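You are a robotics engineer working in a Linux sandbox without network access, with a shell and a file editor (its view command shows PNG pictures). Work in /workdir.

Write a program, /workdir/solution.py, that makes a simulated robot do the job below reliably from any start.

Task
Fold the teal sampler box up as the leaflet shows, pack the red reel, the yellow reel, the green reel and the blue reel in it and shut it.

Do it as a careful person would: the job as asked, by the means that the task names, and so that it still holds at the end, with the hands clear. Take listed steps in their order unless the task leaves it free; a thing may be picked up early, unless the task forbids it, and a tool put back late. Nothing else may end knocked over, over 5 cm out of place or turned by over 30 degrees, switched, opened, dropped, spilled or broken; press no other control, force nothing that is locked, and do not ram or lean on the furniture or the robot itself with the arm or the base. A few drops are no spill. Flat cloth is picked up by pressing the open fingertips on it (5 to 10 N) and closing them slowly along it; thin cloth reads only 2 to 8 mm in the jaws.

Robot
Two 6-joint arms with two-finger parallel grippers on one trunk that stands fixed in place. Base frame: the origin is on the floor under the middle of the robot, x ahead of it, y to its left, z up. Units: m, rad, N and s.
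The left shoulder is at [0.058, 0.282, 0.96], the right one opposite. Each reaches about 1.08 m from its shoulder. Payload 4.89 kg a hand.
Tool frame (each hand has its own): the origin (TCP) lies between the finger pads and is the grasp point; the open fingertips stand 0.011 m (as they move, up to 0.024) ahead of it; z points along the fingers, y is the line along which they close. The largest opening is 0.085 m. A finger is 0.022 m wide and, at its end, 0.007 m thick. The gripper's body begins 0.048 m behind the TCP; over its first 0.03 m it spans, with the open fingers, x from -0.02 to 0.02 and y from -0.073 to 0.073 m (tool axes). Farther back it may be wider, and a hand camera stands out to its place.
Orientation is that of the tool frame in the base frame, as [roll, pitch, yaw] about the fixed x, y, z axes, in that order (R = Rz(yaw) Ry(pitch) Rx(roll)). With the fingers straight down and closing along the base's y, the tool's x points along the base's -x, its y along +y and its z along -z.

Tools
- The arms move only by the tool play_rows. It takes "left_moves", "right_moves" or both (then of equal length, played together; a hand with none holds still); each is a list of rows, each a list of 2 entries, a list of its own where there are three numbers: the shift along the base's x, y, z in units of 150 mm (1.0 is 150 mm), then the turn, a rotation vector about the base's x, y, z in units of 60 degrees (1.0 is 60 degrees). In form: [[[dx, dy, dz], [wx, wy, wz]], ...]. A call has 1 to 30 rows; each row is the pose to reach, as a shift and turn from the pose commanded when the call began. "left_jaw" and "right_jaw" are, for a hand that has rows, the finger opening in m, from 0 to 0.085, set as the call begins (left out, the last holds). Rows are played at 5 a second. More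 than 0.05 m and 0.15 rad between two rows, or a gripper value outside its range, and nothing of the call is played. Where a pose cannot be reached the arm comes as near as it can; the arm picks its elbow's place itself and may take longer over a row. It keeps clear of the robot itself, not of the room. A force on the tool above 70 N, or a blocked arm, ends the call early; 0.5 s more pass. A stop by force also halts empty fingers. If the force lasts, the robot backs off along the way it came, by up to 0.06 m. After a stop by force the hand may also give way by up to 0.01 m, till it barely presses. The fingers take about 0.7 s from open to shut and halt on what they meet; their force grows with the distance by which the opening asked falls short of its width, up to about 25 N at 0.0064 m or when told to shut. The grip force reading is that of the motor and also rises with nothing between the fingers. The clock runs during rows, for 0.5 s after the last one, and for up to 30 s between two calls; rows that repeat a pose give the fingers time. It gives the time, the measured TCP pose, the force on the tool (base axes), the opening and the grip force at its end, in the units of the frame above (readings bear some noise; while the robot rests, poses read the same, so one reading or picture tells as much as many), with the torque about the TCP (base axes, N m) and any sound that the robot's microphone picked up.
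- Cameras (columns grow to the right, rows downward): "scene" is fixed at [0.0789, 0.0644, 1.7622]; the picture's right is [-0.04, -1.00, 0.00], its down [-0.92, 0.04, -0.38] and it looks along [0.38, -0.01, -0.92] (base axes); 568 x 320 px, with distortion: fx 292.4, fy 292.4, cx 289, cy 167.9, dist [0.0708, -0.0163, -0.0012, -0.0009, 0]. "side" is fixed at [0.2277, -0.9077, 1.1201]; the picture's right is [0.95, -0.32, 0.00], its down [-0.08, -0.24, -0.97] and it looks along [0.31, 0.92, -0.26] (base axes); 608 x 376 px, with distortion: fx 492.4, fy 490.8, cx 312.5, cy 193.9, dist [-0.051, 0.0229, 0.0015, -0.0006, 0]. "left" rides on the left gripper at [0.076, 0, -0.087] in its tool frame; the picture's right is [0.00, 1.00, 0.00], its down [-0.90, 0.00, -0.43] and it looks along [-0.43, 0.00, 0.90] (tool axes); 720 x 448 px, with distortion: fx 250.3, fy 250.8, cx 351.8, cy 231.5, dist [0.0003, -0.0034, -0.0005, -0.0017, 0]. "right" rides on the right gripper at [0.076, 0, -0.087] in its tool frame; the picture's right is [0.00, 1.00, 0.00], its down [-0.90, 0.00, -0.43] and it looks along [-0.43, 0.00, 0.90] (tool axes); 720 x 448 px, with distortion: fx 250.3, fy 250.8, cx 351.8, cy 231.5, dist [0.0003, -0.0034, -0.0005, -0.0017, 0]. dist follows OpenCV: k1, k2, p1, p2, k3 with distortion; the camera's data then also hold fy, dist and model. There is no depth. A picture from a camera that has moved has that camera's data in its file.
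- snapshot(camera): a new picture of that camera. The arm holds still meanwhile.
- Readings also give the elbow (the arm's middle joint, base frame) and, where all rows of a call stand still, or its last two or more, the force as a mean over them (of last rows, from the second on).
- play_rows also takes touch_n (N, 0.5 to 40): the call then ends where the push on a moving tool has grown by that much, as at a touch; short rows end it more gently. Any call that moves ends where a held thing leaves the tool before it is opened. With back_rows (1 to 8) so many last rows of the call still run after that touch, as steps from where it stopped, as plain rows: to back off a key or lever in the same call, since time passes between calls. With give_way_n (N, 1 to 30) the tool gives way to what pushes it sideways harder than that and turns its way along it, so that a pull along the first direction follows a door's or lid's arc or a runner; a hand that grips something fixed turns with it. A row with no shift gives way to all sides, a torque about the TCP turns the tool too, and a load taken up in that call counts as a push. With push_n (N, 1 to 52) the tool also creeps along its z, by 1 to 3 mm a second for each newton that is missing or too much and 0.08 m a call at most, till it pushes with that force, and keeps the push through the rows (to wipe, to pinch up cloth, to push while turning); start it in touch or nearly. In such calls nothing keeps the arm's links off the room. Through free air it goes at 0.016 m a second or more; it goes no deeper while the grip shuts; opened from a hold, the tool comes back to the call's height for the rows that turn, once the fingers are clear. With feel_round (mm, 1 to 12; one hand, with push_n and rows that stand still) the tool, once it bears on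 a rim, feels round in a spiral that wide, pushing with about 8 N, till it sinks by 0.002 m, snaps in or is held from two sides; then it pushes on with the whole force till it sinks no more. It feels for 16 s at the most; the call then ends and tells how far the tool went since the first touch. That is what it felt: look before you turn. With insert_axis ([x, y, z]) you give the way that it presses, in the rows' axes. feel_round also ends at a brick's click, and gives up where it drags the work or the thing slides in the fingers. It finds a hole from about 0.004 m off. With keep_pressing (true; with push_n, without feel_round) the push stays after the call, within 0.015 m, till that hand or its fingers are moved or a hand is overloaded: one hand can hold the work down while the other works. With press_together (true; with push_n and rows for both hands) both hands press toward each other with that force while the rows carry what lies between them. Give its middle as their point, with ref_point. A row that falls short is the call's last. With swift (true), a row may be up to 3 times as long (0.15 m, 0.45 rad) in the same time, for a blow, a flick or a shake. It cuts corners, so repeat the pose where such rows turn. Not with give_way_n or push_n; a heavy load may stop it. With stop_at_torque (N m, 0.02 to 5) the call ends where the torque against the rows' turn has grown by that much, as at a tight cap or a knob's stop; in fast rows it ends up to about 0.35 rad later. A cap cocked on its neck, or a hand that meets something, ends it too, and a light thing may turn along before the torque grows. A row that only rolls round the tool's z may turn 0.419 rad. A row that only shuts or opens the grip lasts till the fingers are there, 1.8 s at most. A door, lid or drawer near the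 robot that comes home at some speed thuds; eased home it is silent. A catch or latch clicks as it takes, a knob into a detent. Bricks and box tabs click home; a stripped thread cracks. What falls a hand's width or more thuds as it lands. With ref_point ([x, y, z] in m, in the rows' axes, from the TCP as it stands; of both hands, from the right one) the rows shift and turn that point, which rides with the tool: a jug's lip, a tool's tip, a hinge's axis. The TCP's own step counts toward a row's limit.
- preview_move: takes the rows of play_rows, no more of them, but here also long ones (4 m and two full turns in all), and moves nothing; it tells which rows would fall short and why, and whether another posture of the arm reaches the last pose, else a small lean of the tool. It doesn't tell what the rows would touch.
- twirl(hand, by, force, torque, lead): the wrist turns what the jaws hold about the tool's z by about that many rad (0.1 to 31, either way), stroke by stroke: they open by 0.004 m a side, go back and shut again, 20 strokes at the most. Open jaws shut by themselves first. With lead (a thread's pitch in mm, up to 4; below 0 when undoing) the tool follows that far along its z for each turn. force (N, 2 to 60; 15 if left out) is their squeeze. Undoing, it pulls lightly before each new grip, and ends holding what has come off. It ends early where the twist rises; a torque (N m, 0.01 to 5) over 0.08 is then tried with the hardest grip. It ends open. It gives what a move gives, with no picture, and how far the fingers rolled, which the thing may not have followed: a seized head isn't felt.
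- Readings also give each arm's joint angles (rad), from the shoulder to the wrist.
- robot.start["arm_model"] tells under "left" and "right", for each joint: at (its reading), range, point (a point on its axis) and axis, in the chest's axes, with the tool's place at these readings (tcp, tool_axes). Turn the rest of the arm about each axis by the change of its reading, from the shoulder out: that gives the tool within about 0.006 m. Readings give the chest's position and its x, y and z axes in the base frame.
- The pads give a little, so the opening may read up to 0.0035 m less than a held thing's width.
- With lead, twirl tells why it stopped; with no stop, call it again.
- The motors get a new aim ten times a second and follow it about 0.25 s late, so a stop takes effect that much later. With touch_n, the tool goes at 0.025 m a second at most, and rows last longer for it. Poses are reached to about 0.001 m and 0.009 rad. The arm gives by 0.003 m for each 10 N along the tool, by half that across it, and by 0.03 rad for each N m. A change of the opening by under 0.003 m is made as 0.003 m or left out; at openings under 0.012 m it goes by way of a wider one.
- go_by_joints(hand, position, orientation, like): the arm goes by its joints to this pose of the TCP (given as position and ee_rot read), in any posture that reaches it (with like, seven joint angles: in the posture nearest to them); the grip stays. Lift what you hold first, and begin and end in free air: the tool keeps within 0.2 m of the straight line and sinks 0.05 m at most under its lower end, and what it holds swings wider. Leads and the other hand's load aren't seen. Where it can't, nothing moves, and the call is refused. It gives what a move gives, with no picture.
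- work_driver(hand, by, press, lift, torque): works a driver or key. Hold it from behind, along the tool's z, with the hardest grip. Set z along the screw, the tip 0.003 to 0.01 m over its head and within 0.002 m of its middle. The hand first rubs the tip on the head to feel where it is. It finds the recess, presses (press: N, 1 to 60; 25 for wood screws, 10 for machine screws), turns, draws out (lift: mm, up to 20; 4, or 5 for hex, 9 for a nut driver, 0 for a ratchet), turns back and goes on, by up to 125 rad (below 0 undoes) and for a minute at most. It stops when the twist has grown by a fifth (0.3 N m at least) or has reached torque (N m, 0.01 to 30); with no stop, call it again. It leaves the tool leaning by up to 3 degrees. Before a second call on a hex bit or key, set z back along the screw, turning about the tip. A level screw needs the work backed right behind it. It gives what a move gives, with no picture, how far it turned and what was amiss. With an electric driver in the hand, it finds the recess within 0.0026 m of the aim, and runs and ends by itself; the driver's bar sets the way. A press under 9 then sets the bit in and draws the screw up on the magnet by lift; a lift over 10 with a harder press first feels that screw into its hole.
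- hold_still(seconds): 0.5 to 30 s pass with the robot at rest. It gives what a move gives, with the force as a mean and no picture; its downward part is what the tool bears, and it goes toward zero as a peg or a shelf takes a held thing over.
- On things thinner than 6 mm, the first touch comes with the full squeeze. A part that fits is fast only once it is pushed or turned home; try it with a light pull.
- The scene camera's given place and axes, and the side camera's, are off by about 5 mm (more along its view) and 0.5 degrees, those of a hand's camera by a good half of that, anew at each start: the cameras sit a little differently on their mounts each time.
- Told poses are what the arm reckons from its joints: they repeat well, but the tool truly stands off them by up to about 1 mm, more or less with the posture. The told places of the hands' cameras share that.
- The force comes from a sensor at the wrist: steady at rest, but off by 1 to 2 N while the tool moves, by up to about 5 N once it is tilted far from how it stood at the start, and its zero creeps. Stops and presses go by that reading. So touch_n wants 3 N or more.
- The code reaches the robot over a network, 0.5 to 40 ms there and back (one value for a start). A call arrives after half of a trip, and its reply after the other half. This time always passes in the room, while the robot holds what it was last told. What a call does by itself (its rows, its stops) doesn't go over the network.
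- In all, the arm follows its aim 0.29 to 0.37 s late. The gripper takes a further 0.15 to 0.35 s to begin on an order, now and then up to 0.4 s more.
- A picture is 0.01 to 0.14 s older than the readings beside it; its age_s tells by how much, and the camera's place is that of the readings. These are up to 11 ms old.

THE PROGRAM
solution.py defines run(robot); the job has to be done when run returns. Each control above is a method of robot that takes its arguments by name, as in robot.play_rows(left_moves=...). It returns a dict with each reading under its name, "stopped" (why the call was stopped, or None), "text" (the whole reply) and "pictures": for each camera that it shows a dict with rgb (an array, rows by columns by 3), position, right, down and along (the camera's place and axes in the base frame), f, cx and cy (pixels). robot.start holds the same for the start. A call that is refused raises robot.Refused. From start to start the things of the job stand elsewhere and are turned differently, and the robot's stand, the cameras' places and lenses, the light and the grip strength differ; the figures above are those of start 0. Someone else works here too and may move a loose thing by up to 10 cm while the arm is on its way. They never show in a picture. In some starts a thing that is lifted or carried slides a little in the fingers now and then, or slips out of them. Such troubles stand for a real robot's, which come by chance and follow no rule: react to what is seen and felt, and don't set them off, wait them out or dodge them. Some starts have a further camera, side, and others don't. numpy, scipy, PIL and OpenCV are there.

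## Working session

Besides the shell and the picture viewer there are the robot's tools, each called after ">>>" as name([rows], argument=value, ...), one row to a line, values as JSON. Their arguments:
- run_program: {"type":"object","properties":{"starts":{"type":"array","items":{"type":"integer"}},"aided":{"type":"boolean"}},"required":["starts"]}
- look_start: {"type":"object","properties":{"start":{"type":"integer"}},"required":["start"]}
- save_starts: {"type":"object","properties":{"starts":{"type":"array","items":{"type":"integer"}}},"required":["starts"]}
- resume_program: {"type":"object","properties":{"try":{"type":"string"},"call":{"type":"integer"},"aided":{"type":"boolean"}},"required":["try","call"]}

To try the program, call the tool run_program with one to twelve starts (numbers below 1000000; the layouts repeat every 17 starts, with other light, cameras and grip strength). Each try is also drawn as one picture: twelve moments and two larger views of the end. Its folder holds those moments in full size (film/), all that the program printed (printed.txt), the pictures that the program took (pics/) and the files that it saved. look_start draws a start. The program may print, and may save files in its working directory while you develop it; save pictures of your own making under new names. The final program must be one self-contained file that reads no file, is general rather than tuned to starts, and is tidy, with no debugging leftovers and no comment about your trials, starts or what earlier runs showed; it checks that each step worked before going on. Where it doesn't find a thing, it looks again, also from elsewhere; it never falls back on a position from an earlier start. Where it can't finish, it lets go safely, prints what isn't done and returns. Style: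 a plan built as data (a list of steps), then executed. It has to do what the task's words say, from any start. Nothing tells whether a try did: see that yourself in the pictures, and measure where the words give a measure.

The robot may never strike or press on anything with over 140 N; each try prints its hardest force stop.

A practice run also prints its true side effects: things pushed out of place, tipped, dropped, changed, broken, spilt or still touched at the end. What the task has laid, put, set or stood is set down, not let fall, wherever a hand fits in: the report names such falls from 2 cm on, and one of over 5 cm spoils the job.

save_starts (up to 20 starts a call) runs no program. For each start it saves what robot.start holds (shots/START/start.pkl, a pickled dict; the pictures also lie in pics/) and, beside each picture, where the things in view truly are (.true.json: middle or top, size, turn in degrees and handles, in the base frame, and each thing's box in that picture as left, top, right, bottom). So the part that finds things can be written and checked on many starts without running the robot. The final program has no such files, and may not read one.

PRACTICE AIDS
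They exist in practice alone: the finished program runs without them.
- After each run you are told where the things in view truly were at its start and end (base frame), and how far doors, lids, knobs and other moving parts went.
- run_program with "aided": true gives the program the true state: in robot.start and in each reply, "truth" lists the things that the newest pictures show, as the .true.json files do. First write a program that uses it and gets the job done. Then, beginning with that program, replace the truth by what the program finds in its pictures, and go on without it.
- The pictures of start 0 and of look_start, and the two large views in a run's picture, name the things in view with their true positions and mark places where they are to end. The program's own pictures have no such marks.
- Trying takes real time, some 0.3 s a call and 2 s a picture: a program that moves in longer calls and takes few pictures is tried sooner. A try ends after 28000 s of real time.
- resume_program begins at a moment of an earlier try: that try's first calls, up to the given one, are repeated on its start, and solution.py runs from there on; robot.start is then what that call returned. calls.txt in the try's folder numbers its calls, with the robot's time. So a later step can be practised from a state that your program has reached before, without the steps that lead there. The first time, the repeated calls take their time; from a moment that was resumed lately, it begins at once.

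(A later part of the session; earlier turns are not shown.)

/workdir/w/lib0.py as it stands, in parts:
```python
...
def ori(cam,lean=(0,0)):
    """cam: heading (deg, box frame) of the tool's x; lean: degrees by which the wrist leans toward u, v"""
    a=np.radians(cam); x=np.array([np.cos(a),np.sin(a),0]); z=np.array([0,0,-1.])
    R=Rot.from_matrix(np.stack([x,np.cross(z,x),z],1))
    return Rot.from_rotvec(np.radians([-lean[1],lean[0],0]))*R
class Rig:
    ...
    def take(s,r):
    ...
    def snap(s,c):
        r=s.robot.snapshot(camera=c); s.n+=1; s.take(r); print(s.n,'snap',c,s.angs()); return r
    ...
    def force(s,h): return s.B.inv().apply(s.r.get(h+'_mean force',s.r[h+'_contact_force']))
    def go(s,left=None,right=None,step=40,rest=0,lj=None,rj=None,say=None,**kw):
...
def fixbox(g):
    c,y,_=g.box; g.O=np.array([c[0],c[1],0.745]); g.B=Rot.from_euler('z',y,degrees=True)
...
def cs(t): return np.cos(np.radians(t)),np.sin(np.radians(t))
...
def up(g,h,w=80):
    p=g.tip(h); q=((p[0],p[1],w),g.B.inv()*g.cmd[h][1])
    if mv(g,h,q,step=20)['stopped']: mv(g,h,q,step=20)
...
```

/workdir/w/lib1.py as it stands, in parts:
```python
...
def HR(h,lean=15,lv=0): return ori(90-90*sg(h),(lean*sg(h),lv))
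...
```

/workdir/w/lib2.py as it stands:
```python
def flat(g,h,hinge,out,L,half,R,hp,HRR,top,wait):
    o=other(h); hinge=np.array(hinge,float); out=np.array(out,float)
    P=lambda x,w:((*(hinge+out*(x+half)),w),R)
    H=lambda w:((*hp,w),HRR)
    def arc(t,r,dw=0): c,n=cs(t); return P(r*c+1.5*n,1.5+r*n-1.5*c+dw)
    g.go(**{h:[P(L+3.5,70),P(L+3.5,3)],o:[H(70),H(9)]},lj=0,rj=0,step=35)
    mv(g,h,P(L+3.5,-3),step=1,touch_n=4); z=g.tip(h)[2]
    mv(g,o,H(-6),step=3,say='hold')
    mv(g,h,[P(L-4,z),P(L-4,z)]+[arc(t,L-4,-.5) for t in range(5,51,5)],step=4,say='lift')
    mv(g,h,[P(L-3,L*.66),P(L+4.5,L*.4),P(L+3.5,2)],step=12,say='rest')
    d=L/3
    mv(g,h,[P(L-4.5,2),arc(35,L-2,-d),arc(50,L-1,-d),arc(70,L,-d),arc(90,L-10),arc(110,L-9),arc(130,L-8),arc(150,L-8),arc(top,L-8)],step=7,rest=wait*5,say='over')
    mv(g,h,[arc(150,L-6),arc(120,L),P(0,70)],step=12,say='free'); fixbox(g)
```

>>> resume_program(try="017_start0", call=91, aided=true)

```text
start 0: the program ran to its end; ended at 242 s after 20 calls; force stops 0; side effects: sampler is still touched; picture: runs/018_start0/film.png
truly, at the start (base frame, m): teal sampler box middle [0.426, -0.114, 0.746], turned -88.0 degrees; red reel middle [0.243, -0.002, 0.761], turned 136.0 degrees; teal sampler box inside top [0.428, -0.114, 0.748], turned -88.0 degrees; yellow reel middle [0.314, 0.057, 0.761], turned -95.0 degrees; green reel middle [0.459, 0.056, 0.761], turned -83.0 degrees; blue reel middle [0.562, 0.034, 0.761], turned -47.0 degrees; show tray leaflet middle [0.803, 0.375, 0.884], turned -90.0 degrees; side rail middle [0.668, 0.26, 0.753], turned -90.0 degrees; side rail middle [0.62, 0.26, 0.753], turned -90.0 degrees; corner post middle [0.57, 0.285, 0.768], turned -90.0 degrees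; corner post middle [0.57, 0.235, 0.768], turned -90.0 degrees; corner post middle [0.57, 0.335, 0.768], turned -90.0 degrees; light switch rocker middle [0.886, -0.25, 1.143], turned to 7.0 degrees (shut -7.0, open 7.0); corner post middle [0.57, 0.185, 0.768], turned -90.0 degrees; teal sampler box right lid wing middle [0.615, -0.203, 0.746], turned to 0.0 degrees (shut 90.0, open 0.0); end board middle [0.515, 0.11, 0.765], turned 0.0 degrees
truly, at the end (base frame, m): teal sampler box middle [0.385, -0.122, 0.746], turned -89.0 degrees; red reel middle [0.243, -0.002, 0.761], turned 136.0 degrees; teal sampler box inside top [0.386, -0.122, 0.748], turned -89.0 degrees; yellow reel middle [0.314, 0.057, 0.761], turned -95.0 degrees; green reel middle [0.459, 0.056, 0.761], turned -83.0 degrees; blue reel middle [0.556, 0.033, 0.767], turned 28.0 degrees; teal sampler box lid flap middle [0.631, -0.117, 0.765], turned to 98.9 degrees (shut 90.0, open 0.0); teal sampler box left side middle [0.383, -0.041, 0.769], turned to 89.8 degrees (shut 90.0, open 0.0); teal sampler box left back ear middle [0.454, -0.065, 0.769], turned to 85.8 degrees (shut 90.0, open 0.0); teal sampler box inner wall middle [0.32, -0.124, 0.77], turned to 98.4 degrees (shut 90.0, open 0.0); teal sampler box wall top middle [0.316, -0.124, 0.792], turned to 80.6 degrees (shut 90.0, open 0.0); teal sampler box front wall middle [0.313, -0.124, 0.769], turned to 89.4 degrees (shut 90.0, open 0.0); teal sampler box lid middle [0.568, -0.118, 0.747], turned to 0.2 degrees (shut 90.0, open 0.0); teal sampler box back wall middle [0.479, -0.12, 0.746], turned to 0.2 degrees (shut 90.0, open 0.0); teal sampler box right back ear middle [0.456, -0.177, 0.769], turned to 85.3 degrees (shut 90.0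, open 0.0); teal sampler box right lid wing middle [0.572, -0.194, 0.764], turned to 93.1 degrees (shut 90.0, open 0.0)
truly, parts that move: light switch rocker turns from -7 (shut) to 7 (open) degrees: 7 at the start, 7 to 7 on the way, 7 at the end; teal sampler box right lid wing turns from 90 (shut) to 0 (open) degrees: 0 at the start, 0 to 168.5 on the way, 93.1 at the end; teal sampler box wall top turns from 90 (shut) to 0 (open) degrees: 80.5 at the start, 80.5 to 80.6 on the way, 80.6 at the end; teal sampler box left front ear turns from 90 (shut) to 0 (open) degrees: 89.6 at the start, 89.6 to 89.6 on the way, 89.6 at the end; teal sampler box inner wall turns from 90 (shut) to 0 (open) degrees: 98.5 at the start, 98.4 to 98.5 on the way, 98.4 at the end; teal sampler box front wall turns from 90 (shut) to 0 (open) degrees: 89.4 at the start, 89.4 to 89.4 on the way, 89.4 at the end; teal sampler box left side turns from 90 (shut) to 0 (open) degrees: 89.9 at the start, 89.8 to 89.9 on the way, 89.8 at the end; teal sampler box right side turns from 90 (shut) to 0 (open) degrees: 89.8 at the start, 89.7 to 89.8 on the way, 89.7 at the end
2 snap left lbe=85.8 lf=98.9 rbe=85.4 rlw=93.1 rs=89.8 box [0.384, -0.122, 0.747] -89 t0
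   >> stopped in row 5 (left hand): the force on the tool changed by as much as was asked
5 hold r [ 25.2 205.2   4.9] F[ 0.7 -6.6 28.1] ls=89.8
6 lift l [-114.4  219.3   26.8] F[-14.   -0.3   6.3] llw=44.4 box [0.385, -0.122, 0.747] -89 t0
7 rest l [-127.5  218.3    2.3] F[0.  0.3 0.5] llw=17.7
8 over l [-61.1 218.4   8.5] F[-2.2  0.8  3.1] llw=168.9
9 free l [-87.9 218.2  70.1] F[ 0.3  0.3 -0.8] llw=93.3
12 hold l [-15.   10.3   6.6] F[-2.9 -4.5 25.5] fw=89.4 iw=98.4 wt=80.5 box [0.385, -0.122, 0.746] -89 t0
13 touch r [  7.9 256.4   2.8] F[0.8 3.9 0.9] lf=124
14 lift10 r [  8.3 251.6  31.9] F[-0.4  0.1  0.1] lf=105.2
15 lift20 r [  7.9 244.   62. ] F[0.5 0.9 0.2] lf=98.9
16 lift30 r [  7.8 231.2  89.7] F[ 0.4  0.2 -0.2] 
17 lift40 r [  8.3 213.3 114.8] F[-0.3 -0.1  0.6] 
18 snap side 
19 off r [  7.9 264.7  10.9] F[0.6 0.5 0.1] 
20 snap side
```

```bash
cd /workdir; tail -3 runs/018*/calls.txt; cat > w/e9.py <<'EOF'
def run(robot):
    g=Rig(robot)
    g.snap('side'); fixbox(g)
    R=ori(0,(0,12)); L=HR('left',20,-10)
    P=lambda v,w,R=R:((8,v+6.5,w),R)
    def arc(t,r,dw=0,R=R): c,n=cs(t); return P(71.5+r*c+1.5*n,1.5+r*n-1.5*c+dw,R)
    g.go(right=[P(257,2.5),P(246,2.5)],step=4,say='touch')
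    for t in (10,20,30,40):
        g.go(right=[arc(t-5,174.5,1),arc(t,174.5,1)],step=8,say='lift%d'%t)
    g.snap('side')
    g.go(right=[arc(30,176),arc(20,179),arc(17,186),P(252,25)],step=15,say='off')
    R2=ori(0,(10,0))
    for t in (30,45,60,75,90):
        g.go(right=[arc(t-7,180,-28,R2),arc(t,180,-28,R2)],step=12,say='up%d'%t)
    g.snap('side')
    g.go(right=[arc(t,180,-28,R2) for t in (75,60,45,35)],step=25,say='back')
    g.snap('side')
EOF
cat w/lib0.py w/lib1.py w/lib2.py w/e9.py > solution.py
```

```text
109 239.2 s snapshot
110 242.2 s play_rows
111 242.2 s snapshot
```

>>> resume_program(try="018_start0", call=111, aided=true)

```text
start 0: the program ran to its end; ended at 263 s after 16 calls; force stops 0; side effects: sampler is still touched; picture: runs/019_start0/film.png
truly, at the start (base frame, m): teal sampler box middle [0.426, -0.114, 0.746], turned -88.0 degrees; red reel middle [0.243, -0.002, 0.761], turned 136.0 degrees; teal sampler box inside top [0.428, -0.114, 0.748], turned -88.0 degrees; yellow reel middle [0.314, 0.057, 0.761], turned -95.0 degrees; green reel middle [0.459, 0.056, 0.761], turned -83.0 degrees; blue reel middle [0.562, 0.034, 0.761], turned -47.0 degrees; show tray leaflet middle [0.803, 0.375, 0.884], turned -90.0 degrees; side rail middle [0.668, 0.26, 0.753], turned -90.0 degrees; side rail middle [0.62, 0.26, 0.753], turned -90.0 degrees; corner post middle [0.57, 0.285, 0.768], turned -90.0 degrees; corner post middle [0.57, 0.235, 0.768], turned -90.0 degrees; corner post middle [0.57, 0.335, 0.768], turned -90.0 degrees; light switch rocker middle [0.886, -0.25, 1.143], turned to 7.0 degrees (shut -7.0, open 7.0); corner post middle [0.57, 0.185, 0.768], turned -90.0 degrees; teal sampler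 box right lid wing middle [0.615, -0.203, 0.746], turned to 0.0 degrees (shut 90.0, open 0.0); end board middle [0.515, 0.11, 0.765], turned 0.0 degrees
truly, at the end (base frame, m): teal sampler box middle [0.385, -0.123, 0.746], turned -89.0 degrees; red reel middle [0.243, -0.002, 0.761], turned 136.0 degrees; teal sampler box inside top [0.387, -0.123, 0.748], turned -89.0 degrees; yellow reel middle [0.314, 0.057, 0.761], turned -95.0 degrees; green reel middle [0.459, 0.056, 0.761], turned -83.0 degrees; blue reel middle [0.556, 0.033, 0.767], turned 28.0 degrees; teal sampler box left side middle [0.383, -0.041, 0.769], turned to 89.8 degrees (shut 90.0, open 0.0); teal sampler box left back ear middle [0.454, -0.065, 0.769], turned to 85.8 degrees (shut 90.0, open 0.0); teal sampler box inner wall middle [0.32, -0.124, 0.77], turned to 98.4 degrees (shut 90.0, open 0.0); teal sampler box lid flap middle [0.631, -0.117, 0.77], turned to 98.9 degrees (shut 90.0, open 0.0); teal sampler box wall top middle [0.317, -0.124, 0.792], turned to 80.6 degrees (shut 90.0, open 0.0); teal sampler box front wall middle [0.313, -0.124, 0.769], turned to 89.4 degrees (shut 90.0, open 0.0); teal sampler box back wall middle [0.479, -0.121, 0.747], turned to 2.0 degrees (shut 90.0, open 0.0); teal sampler box right back ear middle [0.457, -0.177, 0.769], turned to 85.3 degrees (shut 90.0, open 0.0); teal sampler box lid middle [0.568, -0.119, 0.75], turned to -0.2 degrees (shut 90.0, open 0.0); teal sampler box right side middle [0.387, -0.204, 0.769], turned to 89.7 degrees (shut 90.0, open 0.0)
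truly, parts that move: light switch rocker turns from -7 (shut) to 7 (open) degrees: 7 at the start, 7 to 7 on the way, 7 at the end; teal sampler box right lid wing turns from 90 (shut) to 0 (open) degrees: 0 at the start, 0 to 93.1 on the way, 93.1 at the end; teal sampler box lid flap turns from 90 (shut) to 0 (open) degrees: 98.9 at the start, 98.9 to 124 on the way, 98.9 at the end; teal sampler box lid turns from 90 (shut) to 0 (open) degrees: 0.1 at the start, -0.4 to 11.3 on the way, -0.2 at the end; teal sampler box back wall turns from 90 (shut) to 0 (open) degrees: -0.1 at the start, -0.1 to 11.3 on the way, 2 at the end; teal sampler box left back ear turns from 90 (shut) to 0 (open) degrees: 85.8 at the start, 85.8 to 85.8 on the way, 85.8 at the end; teal sampler box right back ear turns from 90 (shut) to 0 (open) degrees: 85.4 at the start, 85.3 to 85.4 on the way, 85.3 at the end; teal sampler box left lid wing turns from 90 (shut) to 0 (open) degrees: 0.4 at the start, 0.4 to 168.9 on the way, 93.2 at the end
1 snap side fw=89.4 iw=98.4 lbe=85.8 lf=98.9 lfe=89.6 ls=89.8 rbe=85.3 wt=80.6 box [0.385, -0.122, 0.746] -89 t0
2 touch r [  8.3 254.5   3.1] F[1.4 5.5 0.4] lf=123.9 rlw=93.1 box [0.385, -0.123, 0.746] -89 t0
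3 lift10 r [  8.6 251.4  31.7] F[0.2 5.1 0.4] bw=5.2 l=6.4 lf=115.3
4 lift20 r [  8.7 243.1  61.1] F[0.9 3.4 0.7] bw=11.3 l=11.3 lf=107.2
5 lift30 r [  8.1 229.5  88.3] F[-0.1  0.2  0. ] bw=0.4 lf=99.1 rs=89.7
6 lift40 r [  8.  212.4 113.9] F[-0.1 -0.5 -0.7] 
7 snap side 
8 off r [  8.3 258.4  24.8] F[ 0.6 -0.2  0.5] l=-0.4
9 up30 r [  7.8 234.5  62.1] F[-0.4 -0.6  0.3] bw=2
10 up45 r [  7.6 206.1  99.5] F[0.2 0.6 0.5] 
11 up60 r [  8.  168.7 128.4] F[-0.3  0.7  0.5] 
12 up75 r [  8.6 125.6 146.7] F[0.4 0.7 0.7] 
13 up90 r [  7.5  79.3 153.5] F[0.2 0.4 1. ] 
14 snap side 
15 back r [  7.5 226.1  75.4] F[-0.3 -0.1  0.7] 
16 snap side
```

```bash
cd /workdir; cat > w/e9.py <<'EOF'
def run(robot):
    g=Rig(robot)
    g.snap('side'); fixbox(g)
    R=ori(0,(0,12)); L=HR('left',20,-10)
    P=lambda v,w,R=R:((8,v+6.5,w),R)
    for v in (257,254,252,250,248,246,244,242):
        r=g.go(right=[P(v,2.5)],step=4,say='touch%d'%v); print(r['right_opening'],r['right_moment'])
        if v in (257,246): g.snap('side')
EOF
cat w/lib0.py w/lib1.py w/lib2.py w/e9.py > solution.py
```

```text
(no output)
```

>>> resume_program(try="018_start0", call=111, aided=true)

```text
start 0: the program ran to its end; ended at 250 s after 11 calls; force stops 0; side effects: sampler is still touched; sampler flap is still touched; picture: runs/020_start0/film.png
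truly, at the start (base frame, m): teal sampler box middle [0.426, -0.114, 0.746], turned -88.0 degrees; red reel middle [0.243, -0.002, 0.761], turned 136.0 degrees; teal sampler box inside top [0.428, -0.114, 0.748], turned -88.0 degrees; yellow reel middle [0.314, 0.057, 0.761], turned -95.0 degrees; green reel middle [0.459, 0.056, 0.761], turned -83.0 degrees; blue reel middle [0.562, 0.034, 0.761], turned -47.0 degrees; show tray leaflet middle [0.803, 0.375, 0.884], turned -90.0 degrees; side rail middle [0.668, 0.26, 0.753], turned -90.0 degrees; side rail middle [0.62, 0.26, 0.753], turned -90.0 degrees; corner post middle [0.57, 0.285, 0.768], turned -90.0 degrees; corner post middle [0.57, 0.235, 0.768], turned -90.0 degrees; corner post middle [0.57, 0.335, 0.768], turned -90.0 degrees; light switch rocker middle [0.886, -0.25, 1.143], turned to 7.0 degrees (shut -7.0, open 7.0); corner post middle [0.57, 0.185, 0.768], turned -90.0 degrees; teal sampler box right lid wing middle [0.615, -0.203, 0.746], turned to 0.0 degrees (shut 90.0, open 0.0); end board middle [0.515, 0.11, 0.765], turned 0.0 degrees
truly, at the end (base frame, m): teal sampler box middle [0.385, -0.123, 0.746], turned -89.0 degrees; red reel middle [0.243, -0.002, 0.761], turned 136.0 degrees; teal sampler box inside top [0.386, -0.123, 0.748], turned -89.0 degrees; yellow reel middle [0.314, 0.057, 0.761], turned -95.0 degrees; green reel middle [0.459, 0.056, 0.761], turned -83.0 degrees; blue reel middle [0.556, 0.033, 0.767], turned 28.0 degrees; teal sampler box lid flap middle [0.623, -0.117, 0.76], turned to 130.5 degrees (shut 90.0, open 0.0); teal sampler box left side middle [0.383, -0.041, 0.769], turned to 89.8 degrees (shut 90.0, open 0.0); teal sampler box left back ear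 middle [0.454, -0.065, 0.769], turned to 85.8 degrees (shut 90.0, open 0.0); teal sampler box inner wall middle [0.32, -0.124, 0.77], turned to 98.4 degrees (shut 90.0, open 0.0); teal sampler box lid middle [0.568, -0.118, 0.747], turned to -0.3 degrees (shut 90.0, open 0.0); teal sampler box left front ear middle [0.315, -0.071, 0.769], turned to 89.6 degrees (shut 90.0, open 0.0); teal sampler box wall top middle [0.316, -0.124, 0.792], turned to 80.6 degrees (shut 90.0, open 0.0); teal sampler box front wall middle [0.313, -0.124, 0.769], turned to 89.4 degrees (shut 90.0, open 0.0); teal sampler box back wall middle [0.479, -0.12, 0.747], turned to 0.2 degrees (shut 90.0, open 0.0); teal sampler box right lid wing middle [0.573, -0.194, 0.763], turned to 93.1 degrees (shut 90.0, open 0.0)
truly, parts that move: light switch rocker turns from -7 (shut) to 7 (open) degrees: 7 at the start, 7 to 7 on the way, 7 at the end; teal sampler box right lid wing turns from 90 (shut) to 0 (open) degrees: 0 at the start, 0 to 93.1 on the way, 93.1 at the end; teal sampler box lid flap turns from 90 (shut) to 0 (open) degrees: 98.9 at the start, 98.9 to 130.5 on the way, 130.5 at the end; teal sampler box left side turns from 90 (shut) to 0 (open) degrees: 89.8 at the start, 89.8 to 89.8 on the way, 89.8 at the end; teal sampler box left back ear turns from 90 (shut) to 0 (open) degrees: 85.8 at the start, 85.8 to 85.8 on the way, 85.8 at the end; teal sampler box inner wall turns from 90 (shut) to 0 (open) degrees: 98.4 at the start, 98.4 to 98.4 on the way, 98.4 at the end; teal sampler box left front ear turns from 90 (shut) to 0 (open) degrees: 89.6 at the start, 89.6 to 89.6 on the way, 89.6 at the end; teal sampler box wall top turns from 90 (shut) to 0 (open) degrees: 80.6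 at the start, 80.6 to 80.6 on the way, 80.6 at the end
1 snap side fw=89.4 iw=98.4 lbe=85.8 lf=98.9 lfe=89.6 ls=89.8 rbe=85.3 wt=80.6 box [0.385, -0.122, 0.746] -89 t0
2 touch257 r [  7.8 262.7   2.3] F[-0.1 -0.2  1.2]  box [0.385, -0.123, 0.746] -89 t0
0.0 [0.0, -0.07, 0.0]
3 snap side 
4 touch254 r [  7.7 260.4   2.5] F[0.1 0.5 0.2] 
0.0 [0.03, 0.05, 0.01]
5 touch252 r [  8.2 258.3   2.6] F[-0.5  1.1 -0.2] lf=99.9
0.0 [0.0, -0.07, 0.01]
6 touch250 r [  8.  256.8   3.2] F[0.2 2.8 0.2] lf=108.7 rlw=93.1
0.0 [-0.05, -0.01, 0.04]
7 touch248 r [  7.8 256.    2.8] F[0.7 3.7 0.3] lf=115.7
0.0 [-0.02, 0.01, 0.02]
8 touch246 r [  8.2 254.7   2.9] F[0.2 5.5 0.4] lf=123.6
0.0 [-0.07, -0.05, 0.02]
9 snap side 
10 touch244 r [  8.  253.8   3. ] F[ 0.4 10.2  0.3] lf=127.9
0.0 [-0.05, -0.13, 0.02]
11 touch242 r [  8.2 251.6   3.8] F[0.3 9.1 1.5] lf=130.5
0.0 [-0.07, -0.08, 0.01]
```

```bash
cd /workdir; CROP=300,200,460,300 python3 w/show.py last 2 700 _side
```

```text
runs/020_start0 4
```

View /workdir/w/a.png

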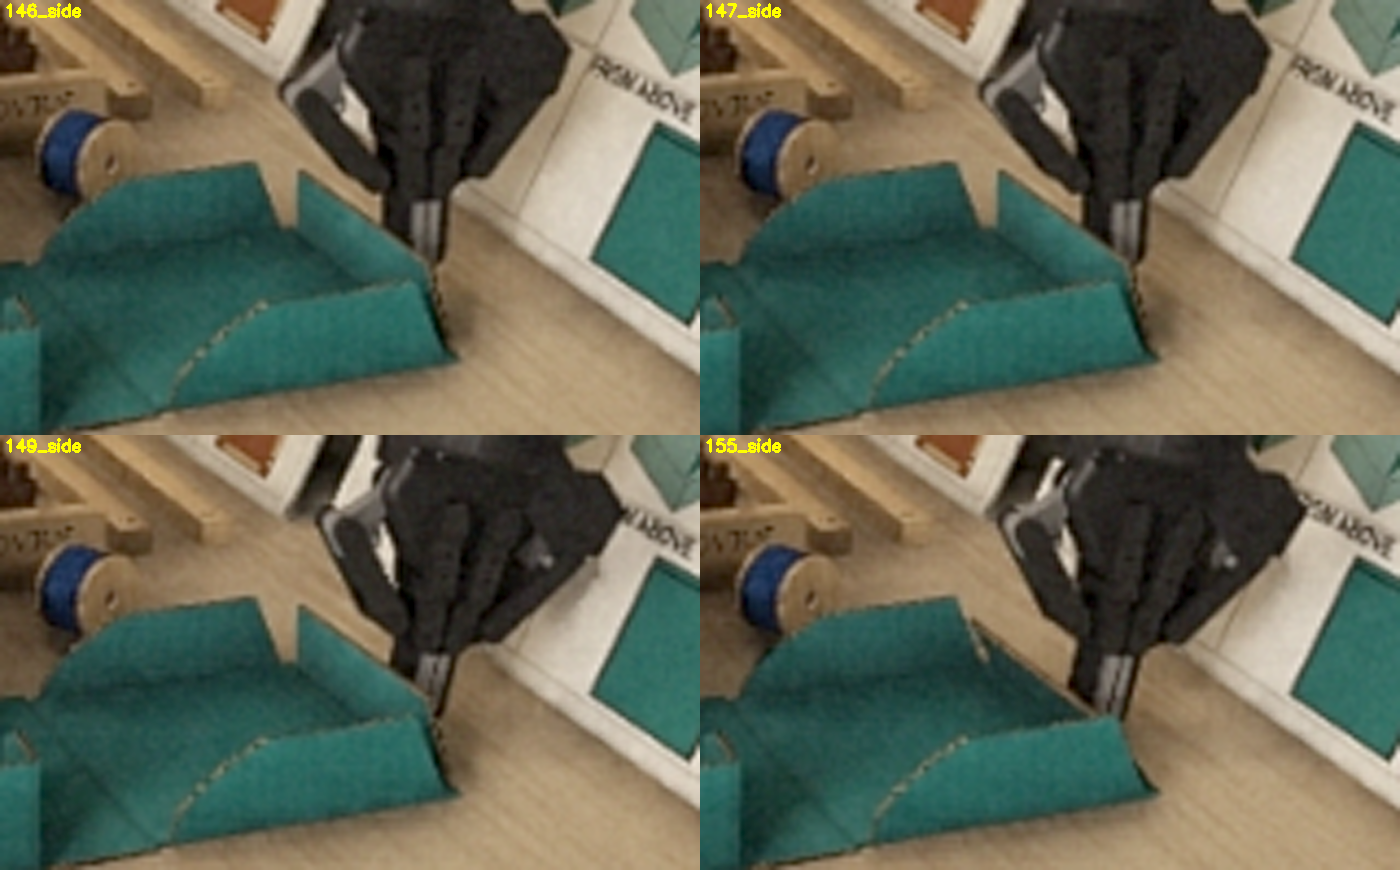

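```bash
cd /workdir; cat > w/e9.py <<'EOF'
def lidpt(a,b,s,d):
    """point s along the lid, d inward of it; back wall angle a, lid hinge angle b"""
    c,n=cs(a); c2,n2=cs(a+b)
    return 71.5+45.3*c+s*c2-d*n2, 1.5+45.3*n+s*n2+d*c2
def run(robot):
    g=Rig(robot)
    g.snap('side'); fixbox(g)
    up(g,'right',70)
    def W(a,b,lean,dz=0):
        v,w=lidpt(a,b,80,24); c,n=cs(lean)
        return ((76,v+10*n,w-10*c+dz),ori(-90,(0,-lean)))
    g.go(right=[W(0,0,0,55),W(0,0,0,55),W(0,0,0)],rj=0.03,step=25,say='straddle')
    r=g.go(right=[W(0,0,0)],rj=0,say='pinch'); print(r['right_opening'],r['time_s'])
    for t in (30,60,90):
        r=g.go(right=[W(q,0,q*.5) for q in (t-20,t-10,t)],step=15,say='lift%d'%t)
    g.snap('side')
    g.go(right=[W(q,0,45) for q in (80,70,60)],step=15,say='back')
    g.go(right=[W(60,0,45)],rj=0.03,say='open')
    p,R=W(60,0,45)
    g.go(right=[((p[0],p[1]-45,p[2]+45),R),((40,140,220),ori(-90)),((10,240,190),ori(-90))],say='off')
    g.snap('side')
    up(g,'left',70)
    L=HR('left',20)
    g.go(left=[((-85,-10,70),L),((-85,-10,50),L)])
    g.go(left=[((-85,-10,40),L)],step=3,say='hold')
    g.snap('side')
EOF
cat w/lib0.py w/lib1.py w/lib2.py w/e9.py > solution.py
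```

```text
(no output)
```

>>> resume_program(try="018_start0", call=111, aided=true)

```text
start 0: the program ran to its end; ended at 266 s after 16 calls; force stops 0; side effects: sampler left side is still touched; picture: runs/021_start0/film.png
truly, at the start (base frame, m): teal sampler box middle [0.426, -0.114, 0.746], turned -88.0 degrees; red reel middle [0.243, -0.002, 0.761], turned 136.0 degrees; teal sampler box inside top [0.428, -0.114, 0.748], turned -88.0 degrees; yellow reel middle [0.314, 0.057, 0.761], turned -95.0 degrees; green reel middle [0.459, 0.056, 0.761], turned -83.0 degrees; blue reel middle [0.562, 0.034, 0.761], turned -47.0 degrees; show tray leaflet middle [0.803, 0.375, 0.884], turned -90.0 degrees; side rail middle [0.668, 0.26, 0.753], turned -90.0 degrees; side rail middle [0.62, 0.26, 0.753], turned -90.0 degrees; corner post middle [0.57, 0.285, 0.768], turned -90.0 degrees; corner post middle [0.57, 0.235, 0.768], turned -90.0 degrees; corner post middle [0.57, 0.335, 0.768], turned -90.0 degrees; light switch rocker middle [0.886, -0.25, 1.143], turned to 7.0 degrees (shut -7.0, open 7.0); corner post middle [0.57, 0.185, 0.768], turned -90.0 degrees; teal sampler box right lid wing middle [0.615, -0.203, 0.746], turned to 0.0 degrees (shut 90.0, open 0.0); end board middle [0.515, 0.11, 0.765], turned 0.0 degrees
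truly, at the end (base frame, m): teal sampler box middle [0.385, -0.123, 0.746], turned -89.0 degrees; red reel middle [0.243, -0.002, 0.761], turned 136.0 degrees; teal sampler box inside top [0.387, -0.123, 0.748], turned -89.0 degrees; yellow reel middle [0.314, 0.057, 0.761], turned -95.0 degrees; green reel middle [0.459, 0.056, 0.761], turned -83.0 degrees; blue reel middle [0.556, 0.033, 0.767], turned 28.0 degrees; teal sampler box left side middle [0.384, -0.042, 0.769], turned to 91.0 degrees (shut 90.0, open 0.0); teal sampler box left front ear middle [0.316, -0.072, 0.769], turned to 89.6 degrees (shut 90.0, open 0.0); teal sampler box left back ear middle [0.454, -0.065, 0.768], turned to 86.6 degrees (shut 90.0, open 0.0); teal sampler box lid flap middle [0.586, -0.118, 0.866], turned to 98.9 degrees (shut 90.0, open 0.0); teal sampler box wall top middle [0.317, -0.124, 0.792], turned to 80.6 degrees (shut 90.0, open 0.0); teal sampler box inner wall middle [0.321, -0.124, 0.77], turned to 98.4 degrees (shut 90.0, open 0.0); teal sampler box front wall middle [0.314, -0.124, 0.769], turned to 89.4 degrees (shut 90.0, open 0.0); teal sampler box back wall middle [0.476, -0.121, 0.759], turned to 34.8 degrees (shut 90.0, open 0.0); end board middle [0.33, 0.11, 0.765], turned 0.0 degrees; teal sampler box left lid wing middle [0.537, -0.043, 0.828], turned to 93.2 degrees (shut 90.0, open 0.0)
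truly, parts that move: light switch rocker turns from -7 (shut) to 7 (open) degrees: 7 at the start, 7 to 7 on the way, 7 at the end; teal sampler box right lid wing turns from 90 (shut) to 0 (open) degrees: 0 at the start, 0 to 93.1 on the way, 90.4 at the end; teal sampler box lid flap turns from 90 (shut) to 0 (open) degrees: 98.9 at the start, 98.9 to 98.9 on the way, 98.9 at the end; teal sampler box left side turns from 90 (shut) to 0 (open) degrees: 89.8 at the start, 89.8 to 91 on the way, 91 at the end; teal sampler box left back ear turns from 90 (shut) to 0 (open) degrees: 85.8 at the start, 85.8 to 90 on the way, 86.6 at the end; teal sampler box inner wall turns from 90 (shut) to 0 (open) degrees: 98.4 at the start, 98.4 to 98.4 on the way, 98.4 at the end; teal sampler box left front ear turns from 90 (shut) to 0 (open) degrees: 89.6 at the start, 89.6 to 89.6 on the way, 89.6 at the end; teal sampler box wall top turns from 90 (shut) to 0 (open) degrees: 80.6 at the start, 80.6 to 80.6 on the way, 80.6 at the end
1 snap side fw=89.4 iw=98.4 lbe=85.8 lf=98.9 lfe=89.6 ls=89.8 rbe=85.3 wt=80.6 box [0.385, -0.122, 0.746] -89 t0
3 straddle r [ 76.  196.4  14.5] F[0.2 0.4 0.9] rlw=93.1 box [0.385, -0.123, 0.746] -89 t0
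4 pinch r [ 76.3 196.5  14.1] F[ 1.8 -1.4  0.9] rlw=90.3
0.0032 249.7
5 lift30 r [ 76.6 172.   74.9] F[ 2.2  5.4 -2. ] bw=30.8 l=-0.8
6 lift60 r [ 76.8 120.  114.5] F[3.  6.5 1.6] bw=61.8 l=-2.3 lbe=87.6
7 lift90 r [ 77.5  55.8 121.9] F[6.3 4.9 4. ] bw=90.6 l=-0.2 lbe=90
8 snap side 
9 back r [ 76.6 119.5 112.7] F[ 1.7 -2.9 -1.7] bw=52.2 l=12.9 lbe=86.8
10 open r [ 76.6 120.7 114.5] F[1.5 1.4 0.3] bw=34.9 lbe=86.1 rs=89.7
11 off r [ 10.2 240.  188.5] F[ 0.   0.5 -0.3] 
12 snap side 
15 hold l [-83.6  -9.2  44.8] F[-2.2 -5.  38.9] llw=93.2 ls=91
16 snap side
```

```bash
cd /workdir; CROP=100,110,460,334 python3 w/show.py last 2 700 _side | tail -1; tail -2 runs/021*/calls.txt
```

```text
runs/021_start0 5
126 266.4 s play_rows
127 266.4 s snapshot
```

View /workdir/w/a.png

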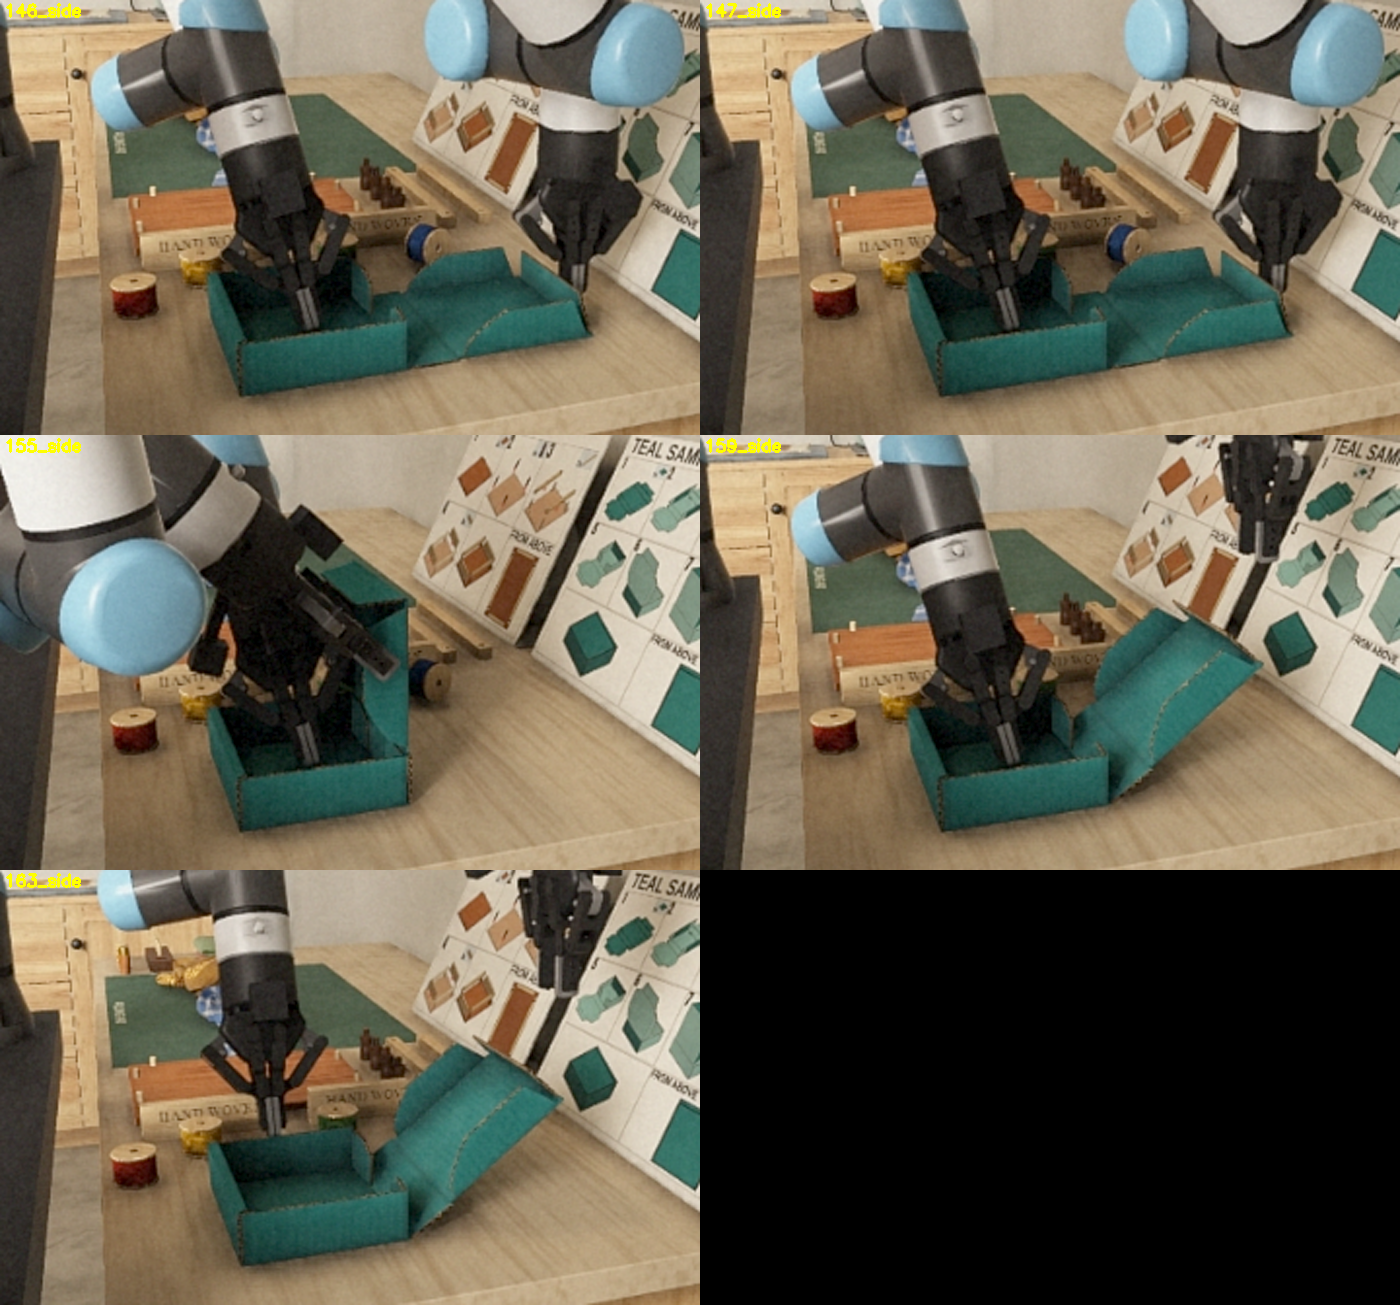

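```bash
cd /workdir; sed -n '1,/^def run/p' w/e9.py | head -n -1 >> w/lib2.py; cat > w/e10.py <<'EOF'
def run(robot):
    g=Rig(robot)
    R=ori(-90)
    g.go(right=((10,240,250),R))
    g.snap('right'); fixbox(g)
    def C(a,b):
        if a+b<=90: v,w=lidpt(a,b,135,-1.5); w-=27
        else: v,w=lidpt(a,b,108,-1.5)
        return ((15,v+11,w),R)
    g.go(right=[((15,240,150),R),((15,240,85),R)],say='behind')
    for q in ([(40,6),(50,8),(60,8)],[(70,8),(82,8),(90,10)],[(90,20),(90,30)],[(90,40)],[(90,50)],[(90,57)]):
        g.go(right=[C(*x) for x in q],step=15,say='push %s'%(q[-1],))
    up(g,'left',90)
    for b in (65,70,75,80,85,90,92):
        g.go(right=[C(90,b)],step=6,say='push %s'%b)
    g.go(right=[((15,-25,120),R)],step=20,rest=5,say='off')
    g.snap('side'); g.snap('right')
EOF
cat w/lib0.py w/lib1.py w/lib2.py w/e10.py > solution.py
```

```text
(no output)
```

>>> resume_program(try="021_start0", call=127, aided=true)

```text
start 0: the program ran to its end; ended at 289 s after 20 calls; force stops 0; side effects: sampler lid is still touched; picture: runs/022_start0/film.png
truly, at the start (base frame, m): teal sampler box middle [0.426, -0.114, 0.746], turned -88.0 degrees; red reel middle [0.243, -0.002, 0.761], turned 136.0 degrees; teal sampler box inside top [0.428, -0.114, 0.748], turned -88.0 degrees; yellow reel middle [0.314, 0.057, 0.761], turned -95.0 degrees; green reel middle [0.459, 0.056, 0.761], turned -83.0 degrees; blue reel middle [0.562, 0.034, 0.761], turned -47.0 degrees; show tray leaflet middle [0.803, 0.375, 0.884], turned -90.0 degrees; side rail middle [0.668, 0.26, 0.753], turned -90.0 degrees; side rail middle [0.62, 0.26, 0.753], turned -90.0 degrees; corner post middle [0.57, 0.285, 0.768], turned -90.0 degrees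; corner post middle [0.57, 0.235, 0.768], turned -90.0 degrees; corner post middle [0.57, 0.335, 0.768], turned -90.0 degrees; light switch rocker middle [0.886, -0.25, 1.143], turned to 7.0 degrees (shut -7.0, open 7.0); corner post middle [0.57, 0.185, 0.768], turned -90.0 degrees; teal sampler box right lid wing middle [0.615, -0.203, 0.746], turned to 0.0 degrees (shut 90.0, open 0.0); end board middle [0.515, 0.11, 0.765], turned 0.0 degrees
truly, at the end (base frame, m): teal sampler box middle [0.348, -0.126, 0.746], turned -89.0 degrees; red reel middle [0.243, -0.002, 0.761], turned 136.0 degrees; teal sampler box inside top [0.349, -0.126, 0.748], turned -89.0 degrees; yellow reel middle [0.314, 0.057, 0.761], turned -95.0 degrees; green reel middle [0.459, 0.056, 0.761], turned -83.0 degrees; blue reel middle [0.556, 0.033, 0.767], turned 28.0 degrees; teal sampler box left lid wing middle [0.365, -0.05, 0.824], turned to 93.1 degrees (shut 90.0, open 0.0); teal sampler box lid flap middle [0.321, -0.127, 0.865], turned to 98.7 degrees (shut 90.0, open 0.0); teal sampler box lid middle [0.38, -0.126, 0.835], turned to 60.7 degrees (shut 90.0, open 0.0); teal sampler box left side middle [0.347, -0.045, 0.769], turned to 89.7 degrees (shut 90.0, open 0.0); teal sampler box right lid wing middle [0.367, -0.203, 0.824], turned to 90.4 degrees (shut 90.0, open 0.0); teal sampler box left back ear middle [0.416, -0.069, 0.769], turned to 88.6 degrees (shut 90.0, open 0.0); teal sampler box wall top middle [0.279, -0.127, 0.792], turned to 80.6 degrees (shut 90.0, open 0.0); teal sampler box left front ear middle [0.279, -0.074, 0.769], turned to 89.6 degrees (shut 90.0, open 0.0); teal sampler box back wall middle [0.424, -0.125, 0.769], turned to 77.1 degrees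 (shut 90.0, open 0.0); teal sampler box right side middle [0.349, -0.208, 0.769], turned to 89.7 degrees (shut 90.0, open 0.0)
truly, parts that move: light switch rocker turns from -7 (shut) to 7 (open) degrees: 7 at the start, 7 to 7 on the way, 7 at the end; teal sampler box right lid wing turns from 90 (shut) to 0 (open) degrees: 0 at the start, 0 to 93.1 on the way, 90.4 at the end; teal sampler box lid flap turns from 90 (shut) to 0 (open) degrees: 98.9 at the start, 98.7 to 98.9 on the way, 98.7 at the end; teal sampler box left side turns from 90 (shut) to 0 (open) degrees: 89.8 at the start, 89.7 to 91 on the way, 89.7 at the end; teal sampler box left back ear turns from 90 (shut) to 0 (open) degrees: 85.8 at the start, 85.8 to 90 on the way, 88.6 at the end; teal sampler box inner wall turns from 90 (shut) to 0 (open) degrees: 98.4 at the start, 98.4 to 98.4 on the way, 98.4 at the end; teal sampler box left front ear turns from 90 (shut) to 0 (open) degrees: 89.6 at the start, 89.6 to 89.6 on the way, 89.6 at the end; teal sampler box wall top turns from 90 (shut) to 0 (open) degrees: 80.6 at the start, 80.6 to 80.6 on the way, 80.6 at the end
2 snap right bw=34.8 fw=89.4 iw=98.4 lbe=86.6 lf=98.9 lfe=89.6 llw=93.2 ls=91 wt=80.6 box [0.385, -0.123, 0.746] -89 t0
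3 behind r [ 15.1 239.7  85. ] F[0.4 0.1 0.6] l=3.1 rlw=90.4 box [0.386, -0.123, 0.746] -89 t0
4 push (60, 8) r [ 15.1 157.  138. ] F[-0.1  1.2  0.3] l=6.3 lbe=88.2 box [0.385, -0.123, 0.747] -89 t0
5 push (90, 10) r [ 15.4  65.3 153.3] F[0.5 1.1 1.3] l=10.1 lbe=89.6
6 push (90, 30) r [ 14.9  30.2 141.2] F[1.1 1.7 0.8] l=29.1
7 push (90, 40) r [ 15.1  14.8 130.6] F[0.7 2.3 1.2] l=39.1
8 push (90, 50) r [ 15.2   1.3 117.8] F[0.3 1.1 1.5] l=49
9 push (90, 57) r [ 14.7  -6.4 107.1] F[0.  2.3 2.4] l=55.9 box [0.385, -0.123, 0.746] -89 t0
11 push 65 r [ 15.3 -14.6  94. ] F[0.  0.5 2.9] l=63.3 ls=89.7 box [0.382, -0.126, 0.746] -90 t0
12 push 70 r [ 15.1 -17.3  85. ] F[1.2 0.5 1.9] l=68.3 rs=89.7
13 push 75 r [ 14.8 -21.   76.4] F[0.8 0.2 2. ] l=73.4 box [0.381, -0.126, 0.746] -90 t0
14 push 80 r [ 14.6 -22.9  66.9] F[0.2 1.4 2. ] l=78.8
15 push 85 r [ 14.7 -25.   58. ] F[-0.3  0.   2. ] l=83.9 box [0.38, -0.126, 0.746] -90 t0
16 push 90 r [ 14.6 -25.   48.5] F[-1.3 -0.7  1.9] l=89.3
17 push 92 r [ 14.7 -25.1  44.4] F[-0.2 -0.2  2.4] l=91.9
18 off r [ 15.1 -25.1 119.7] F[-0.2 -0.7  1.4] bw=77.1 l=60.7 lbe=88.6 box [0.348, -0.126, 0.746] -89 t0
19 snap side 
20 snap right
```

```bash
cd /workdir; CROP=100,110,460,334 python3 w/show.py last 2 700 | tail -1; tail -2 runs/022*/calls.txt
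```

```text
runs/022_start0 4
146 289.3 s snapshot
147 289.4 s snapshot
```

View /workdir/w/a.png

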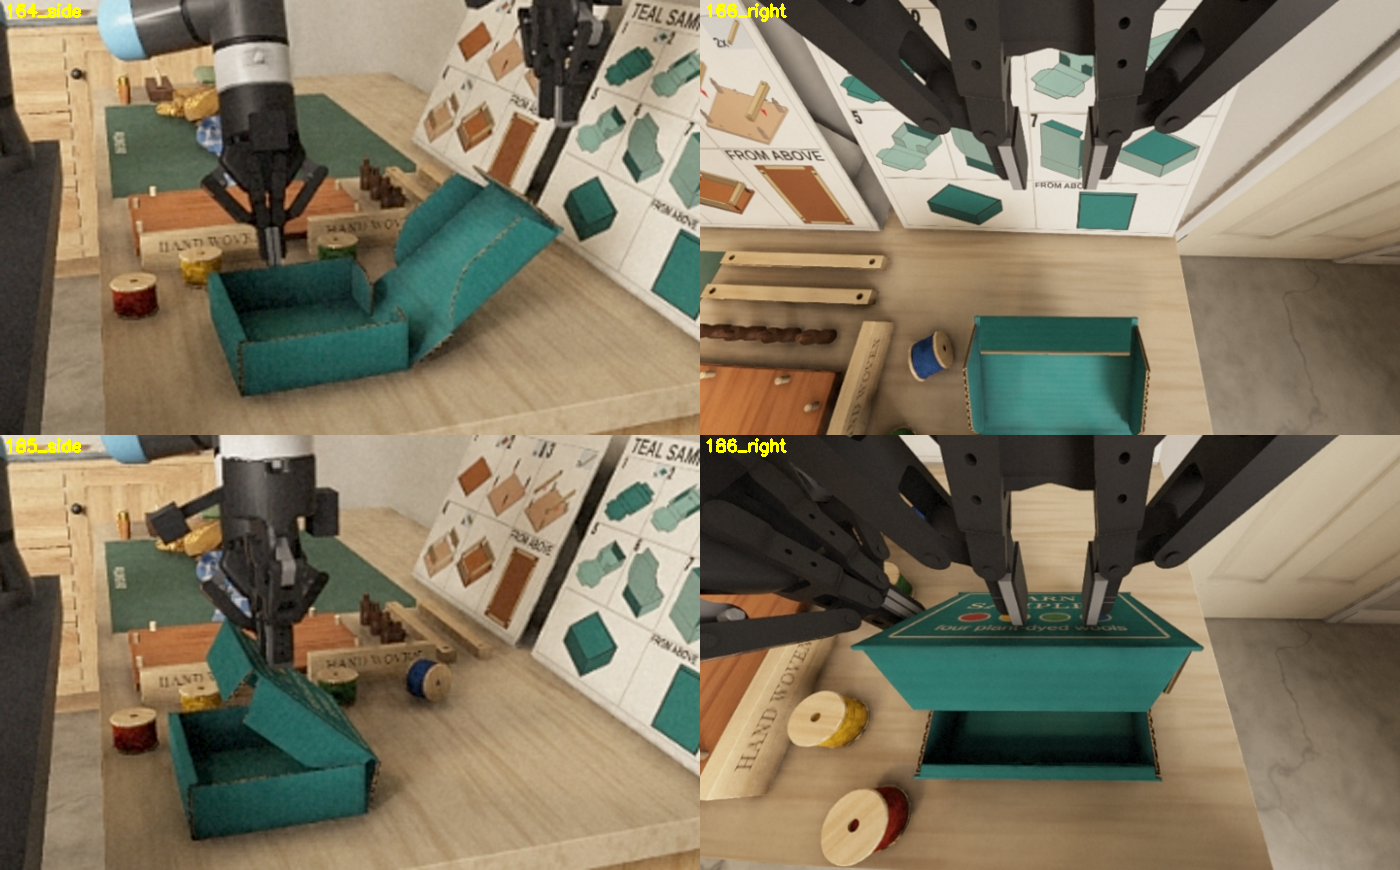

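```bash
cd /workdir; cat >> w/lib2.py <<'EOF'
def raise_lid(g):
    def W(a,b,lean,dz=0):
        v,w=lidpt(a,b,80,24); c,n=cs(lean)
        return ((77,v+10*n,w-10*c+dz),ori(-90,(0,-lean)))
    g.go(right=[W(0,0,0,55),W(0,0,0,55),W(0,0,0)],rj=0.05,step=25,say='straddle')
    r=g.go(right=[W(0,0,0)],rj=0,say='pinch'); print(r['right_opening'],r['time_s'])
    r=g.go(right=[W(q,0,q*.5) for q in range(10,91,10)],step=25,say='lift')
    g.go(right=[W(q,0,45) for q in (80,70,60)],step=25,say='back')
    g.go(right=[W(60,0,45)],rj=0.04,say='open')
    p,R=W(60,0,45)
    g.go(right=[((p[0],p[1]-45,p[2]+45),R),((40,140,220),ori(-90)),((10,240,190),ori(-90))],say='off')
    up(g,'left',70)
    L=HR('left',20)
    g.go(left=[((-85,-10,70),L),((-85,-10,50),L)],right=((15,240,150),ori(-90)),rj=0)
    g.go(left=[((-85,-10,43),L)],step=3,say='hold')
def shut(g):
    R=ori(-90)
    def C(a,b):
        if a+b<=90: v,w=lidpt(a,b,135,-1.5); w-=27
        else: v,w=lidpt(a,b,108,-1.5)
        return ((15,v+11,w),R)
    g.go(right=[((15,240,150),R),((15,240,85),R)],say='behind')
    g.go(right=[C(*x) for x in [(40,6),(50,8),(60,8),(70,8),(82,8),(90,10),(90,20),(90,30),(90,40),(90,50),(90,57)]],step=25,say='push')
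    up(g,'left',90)
    for b in (65,75,85,90,93):
        g.go(right=[C(90,b)],step=10,say='push %s'%b)
    for i in range(3):
        g.take(g.robot.hold_still(seconds=3)); print(g.force('right'),g.r['right_mean force'])
    for w in (48,52,60,80,120): g.go(right=[((15,-25,w),R)],step=20,rest=3,say='off')
    g.snap('side')
EOF
cat > w/e11.py <<'EOF'
def run(robot):
    g=Rig(robot)
    g.snap('side'); fixbox(g)
    R=ori(-90)
    up(g,'right',70)
    g.go(right=[((15,225,70),R),((15,225,18),R)])
    for t in (70,50,30):
        c,n=cs(t)
        g.go(right=[((15,250-11,25),R),((15,250-11+25*c-1.5*n,1.5+25*n+1.5*c),R)],step=8,rest=3,say='unbend')
        g.go(right=[((15,225,25),R)],step=10,say='rest')
    up(g,'right',70)
    raise_lid(g); shut(g)
EOF
cat w/lib0.py w/lib1.py w/lib2.py w/e11.py > solution.py
```

```text
(no output)
```

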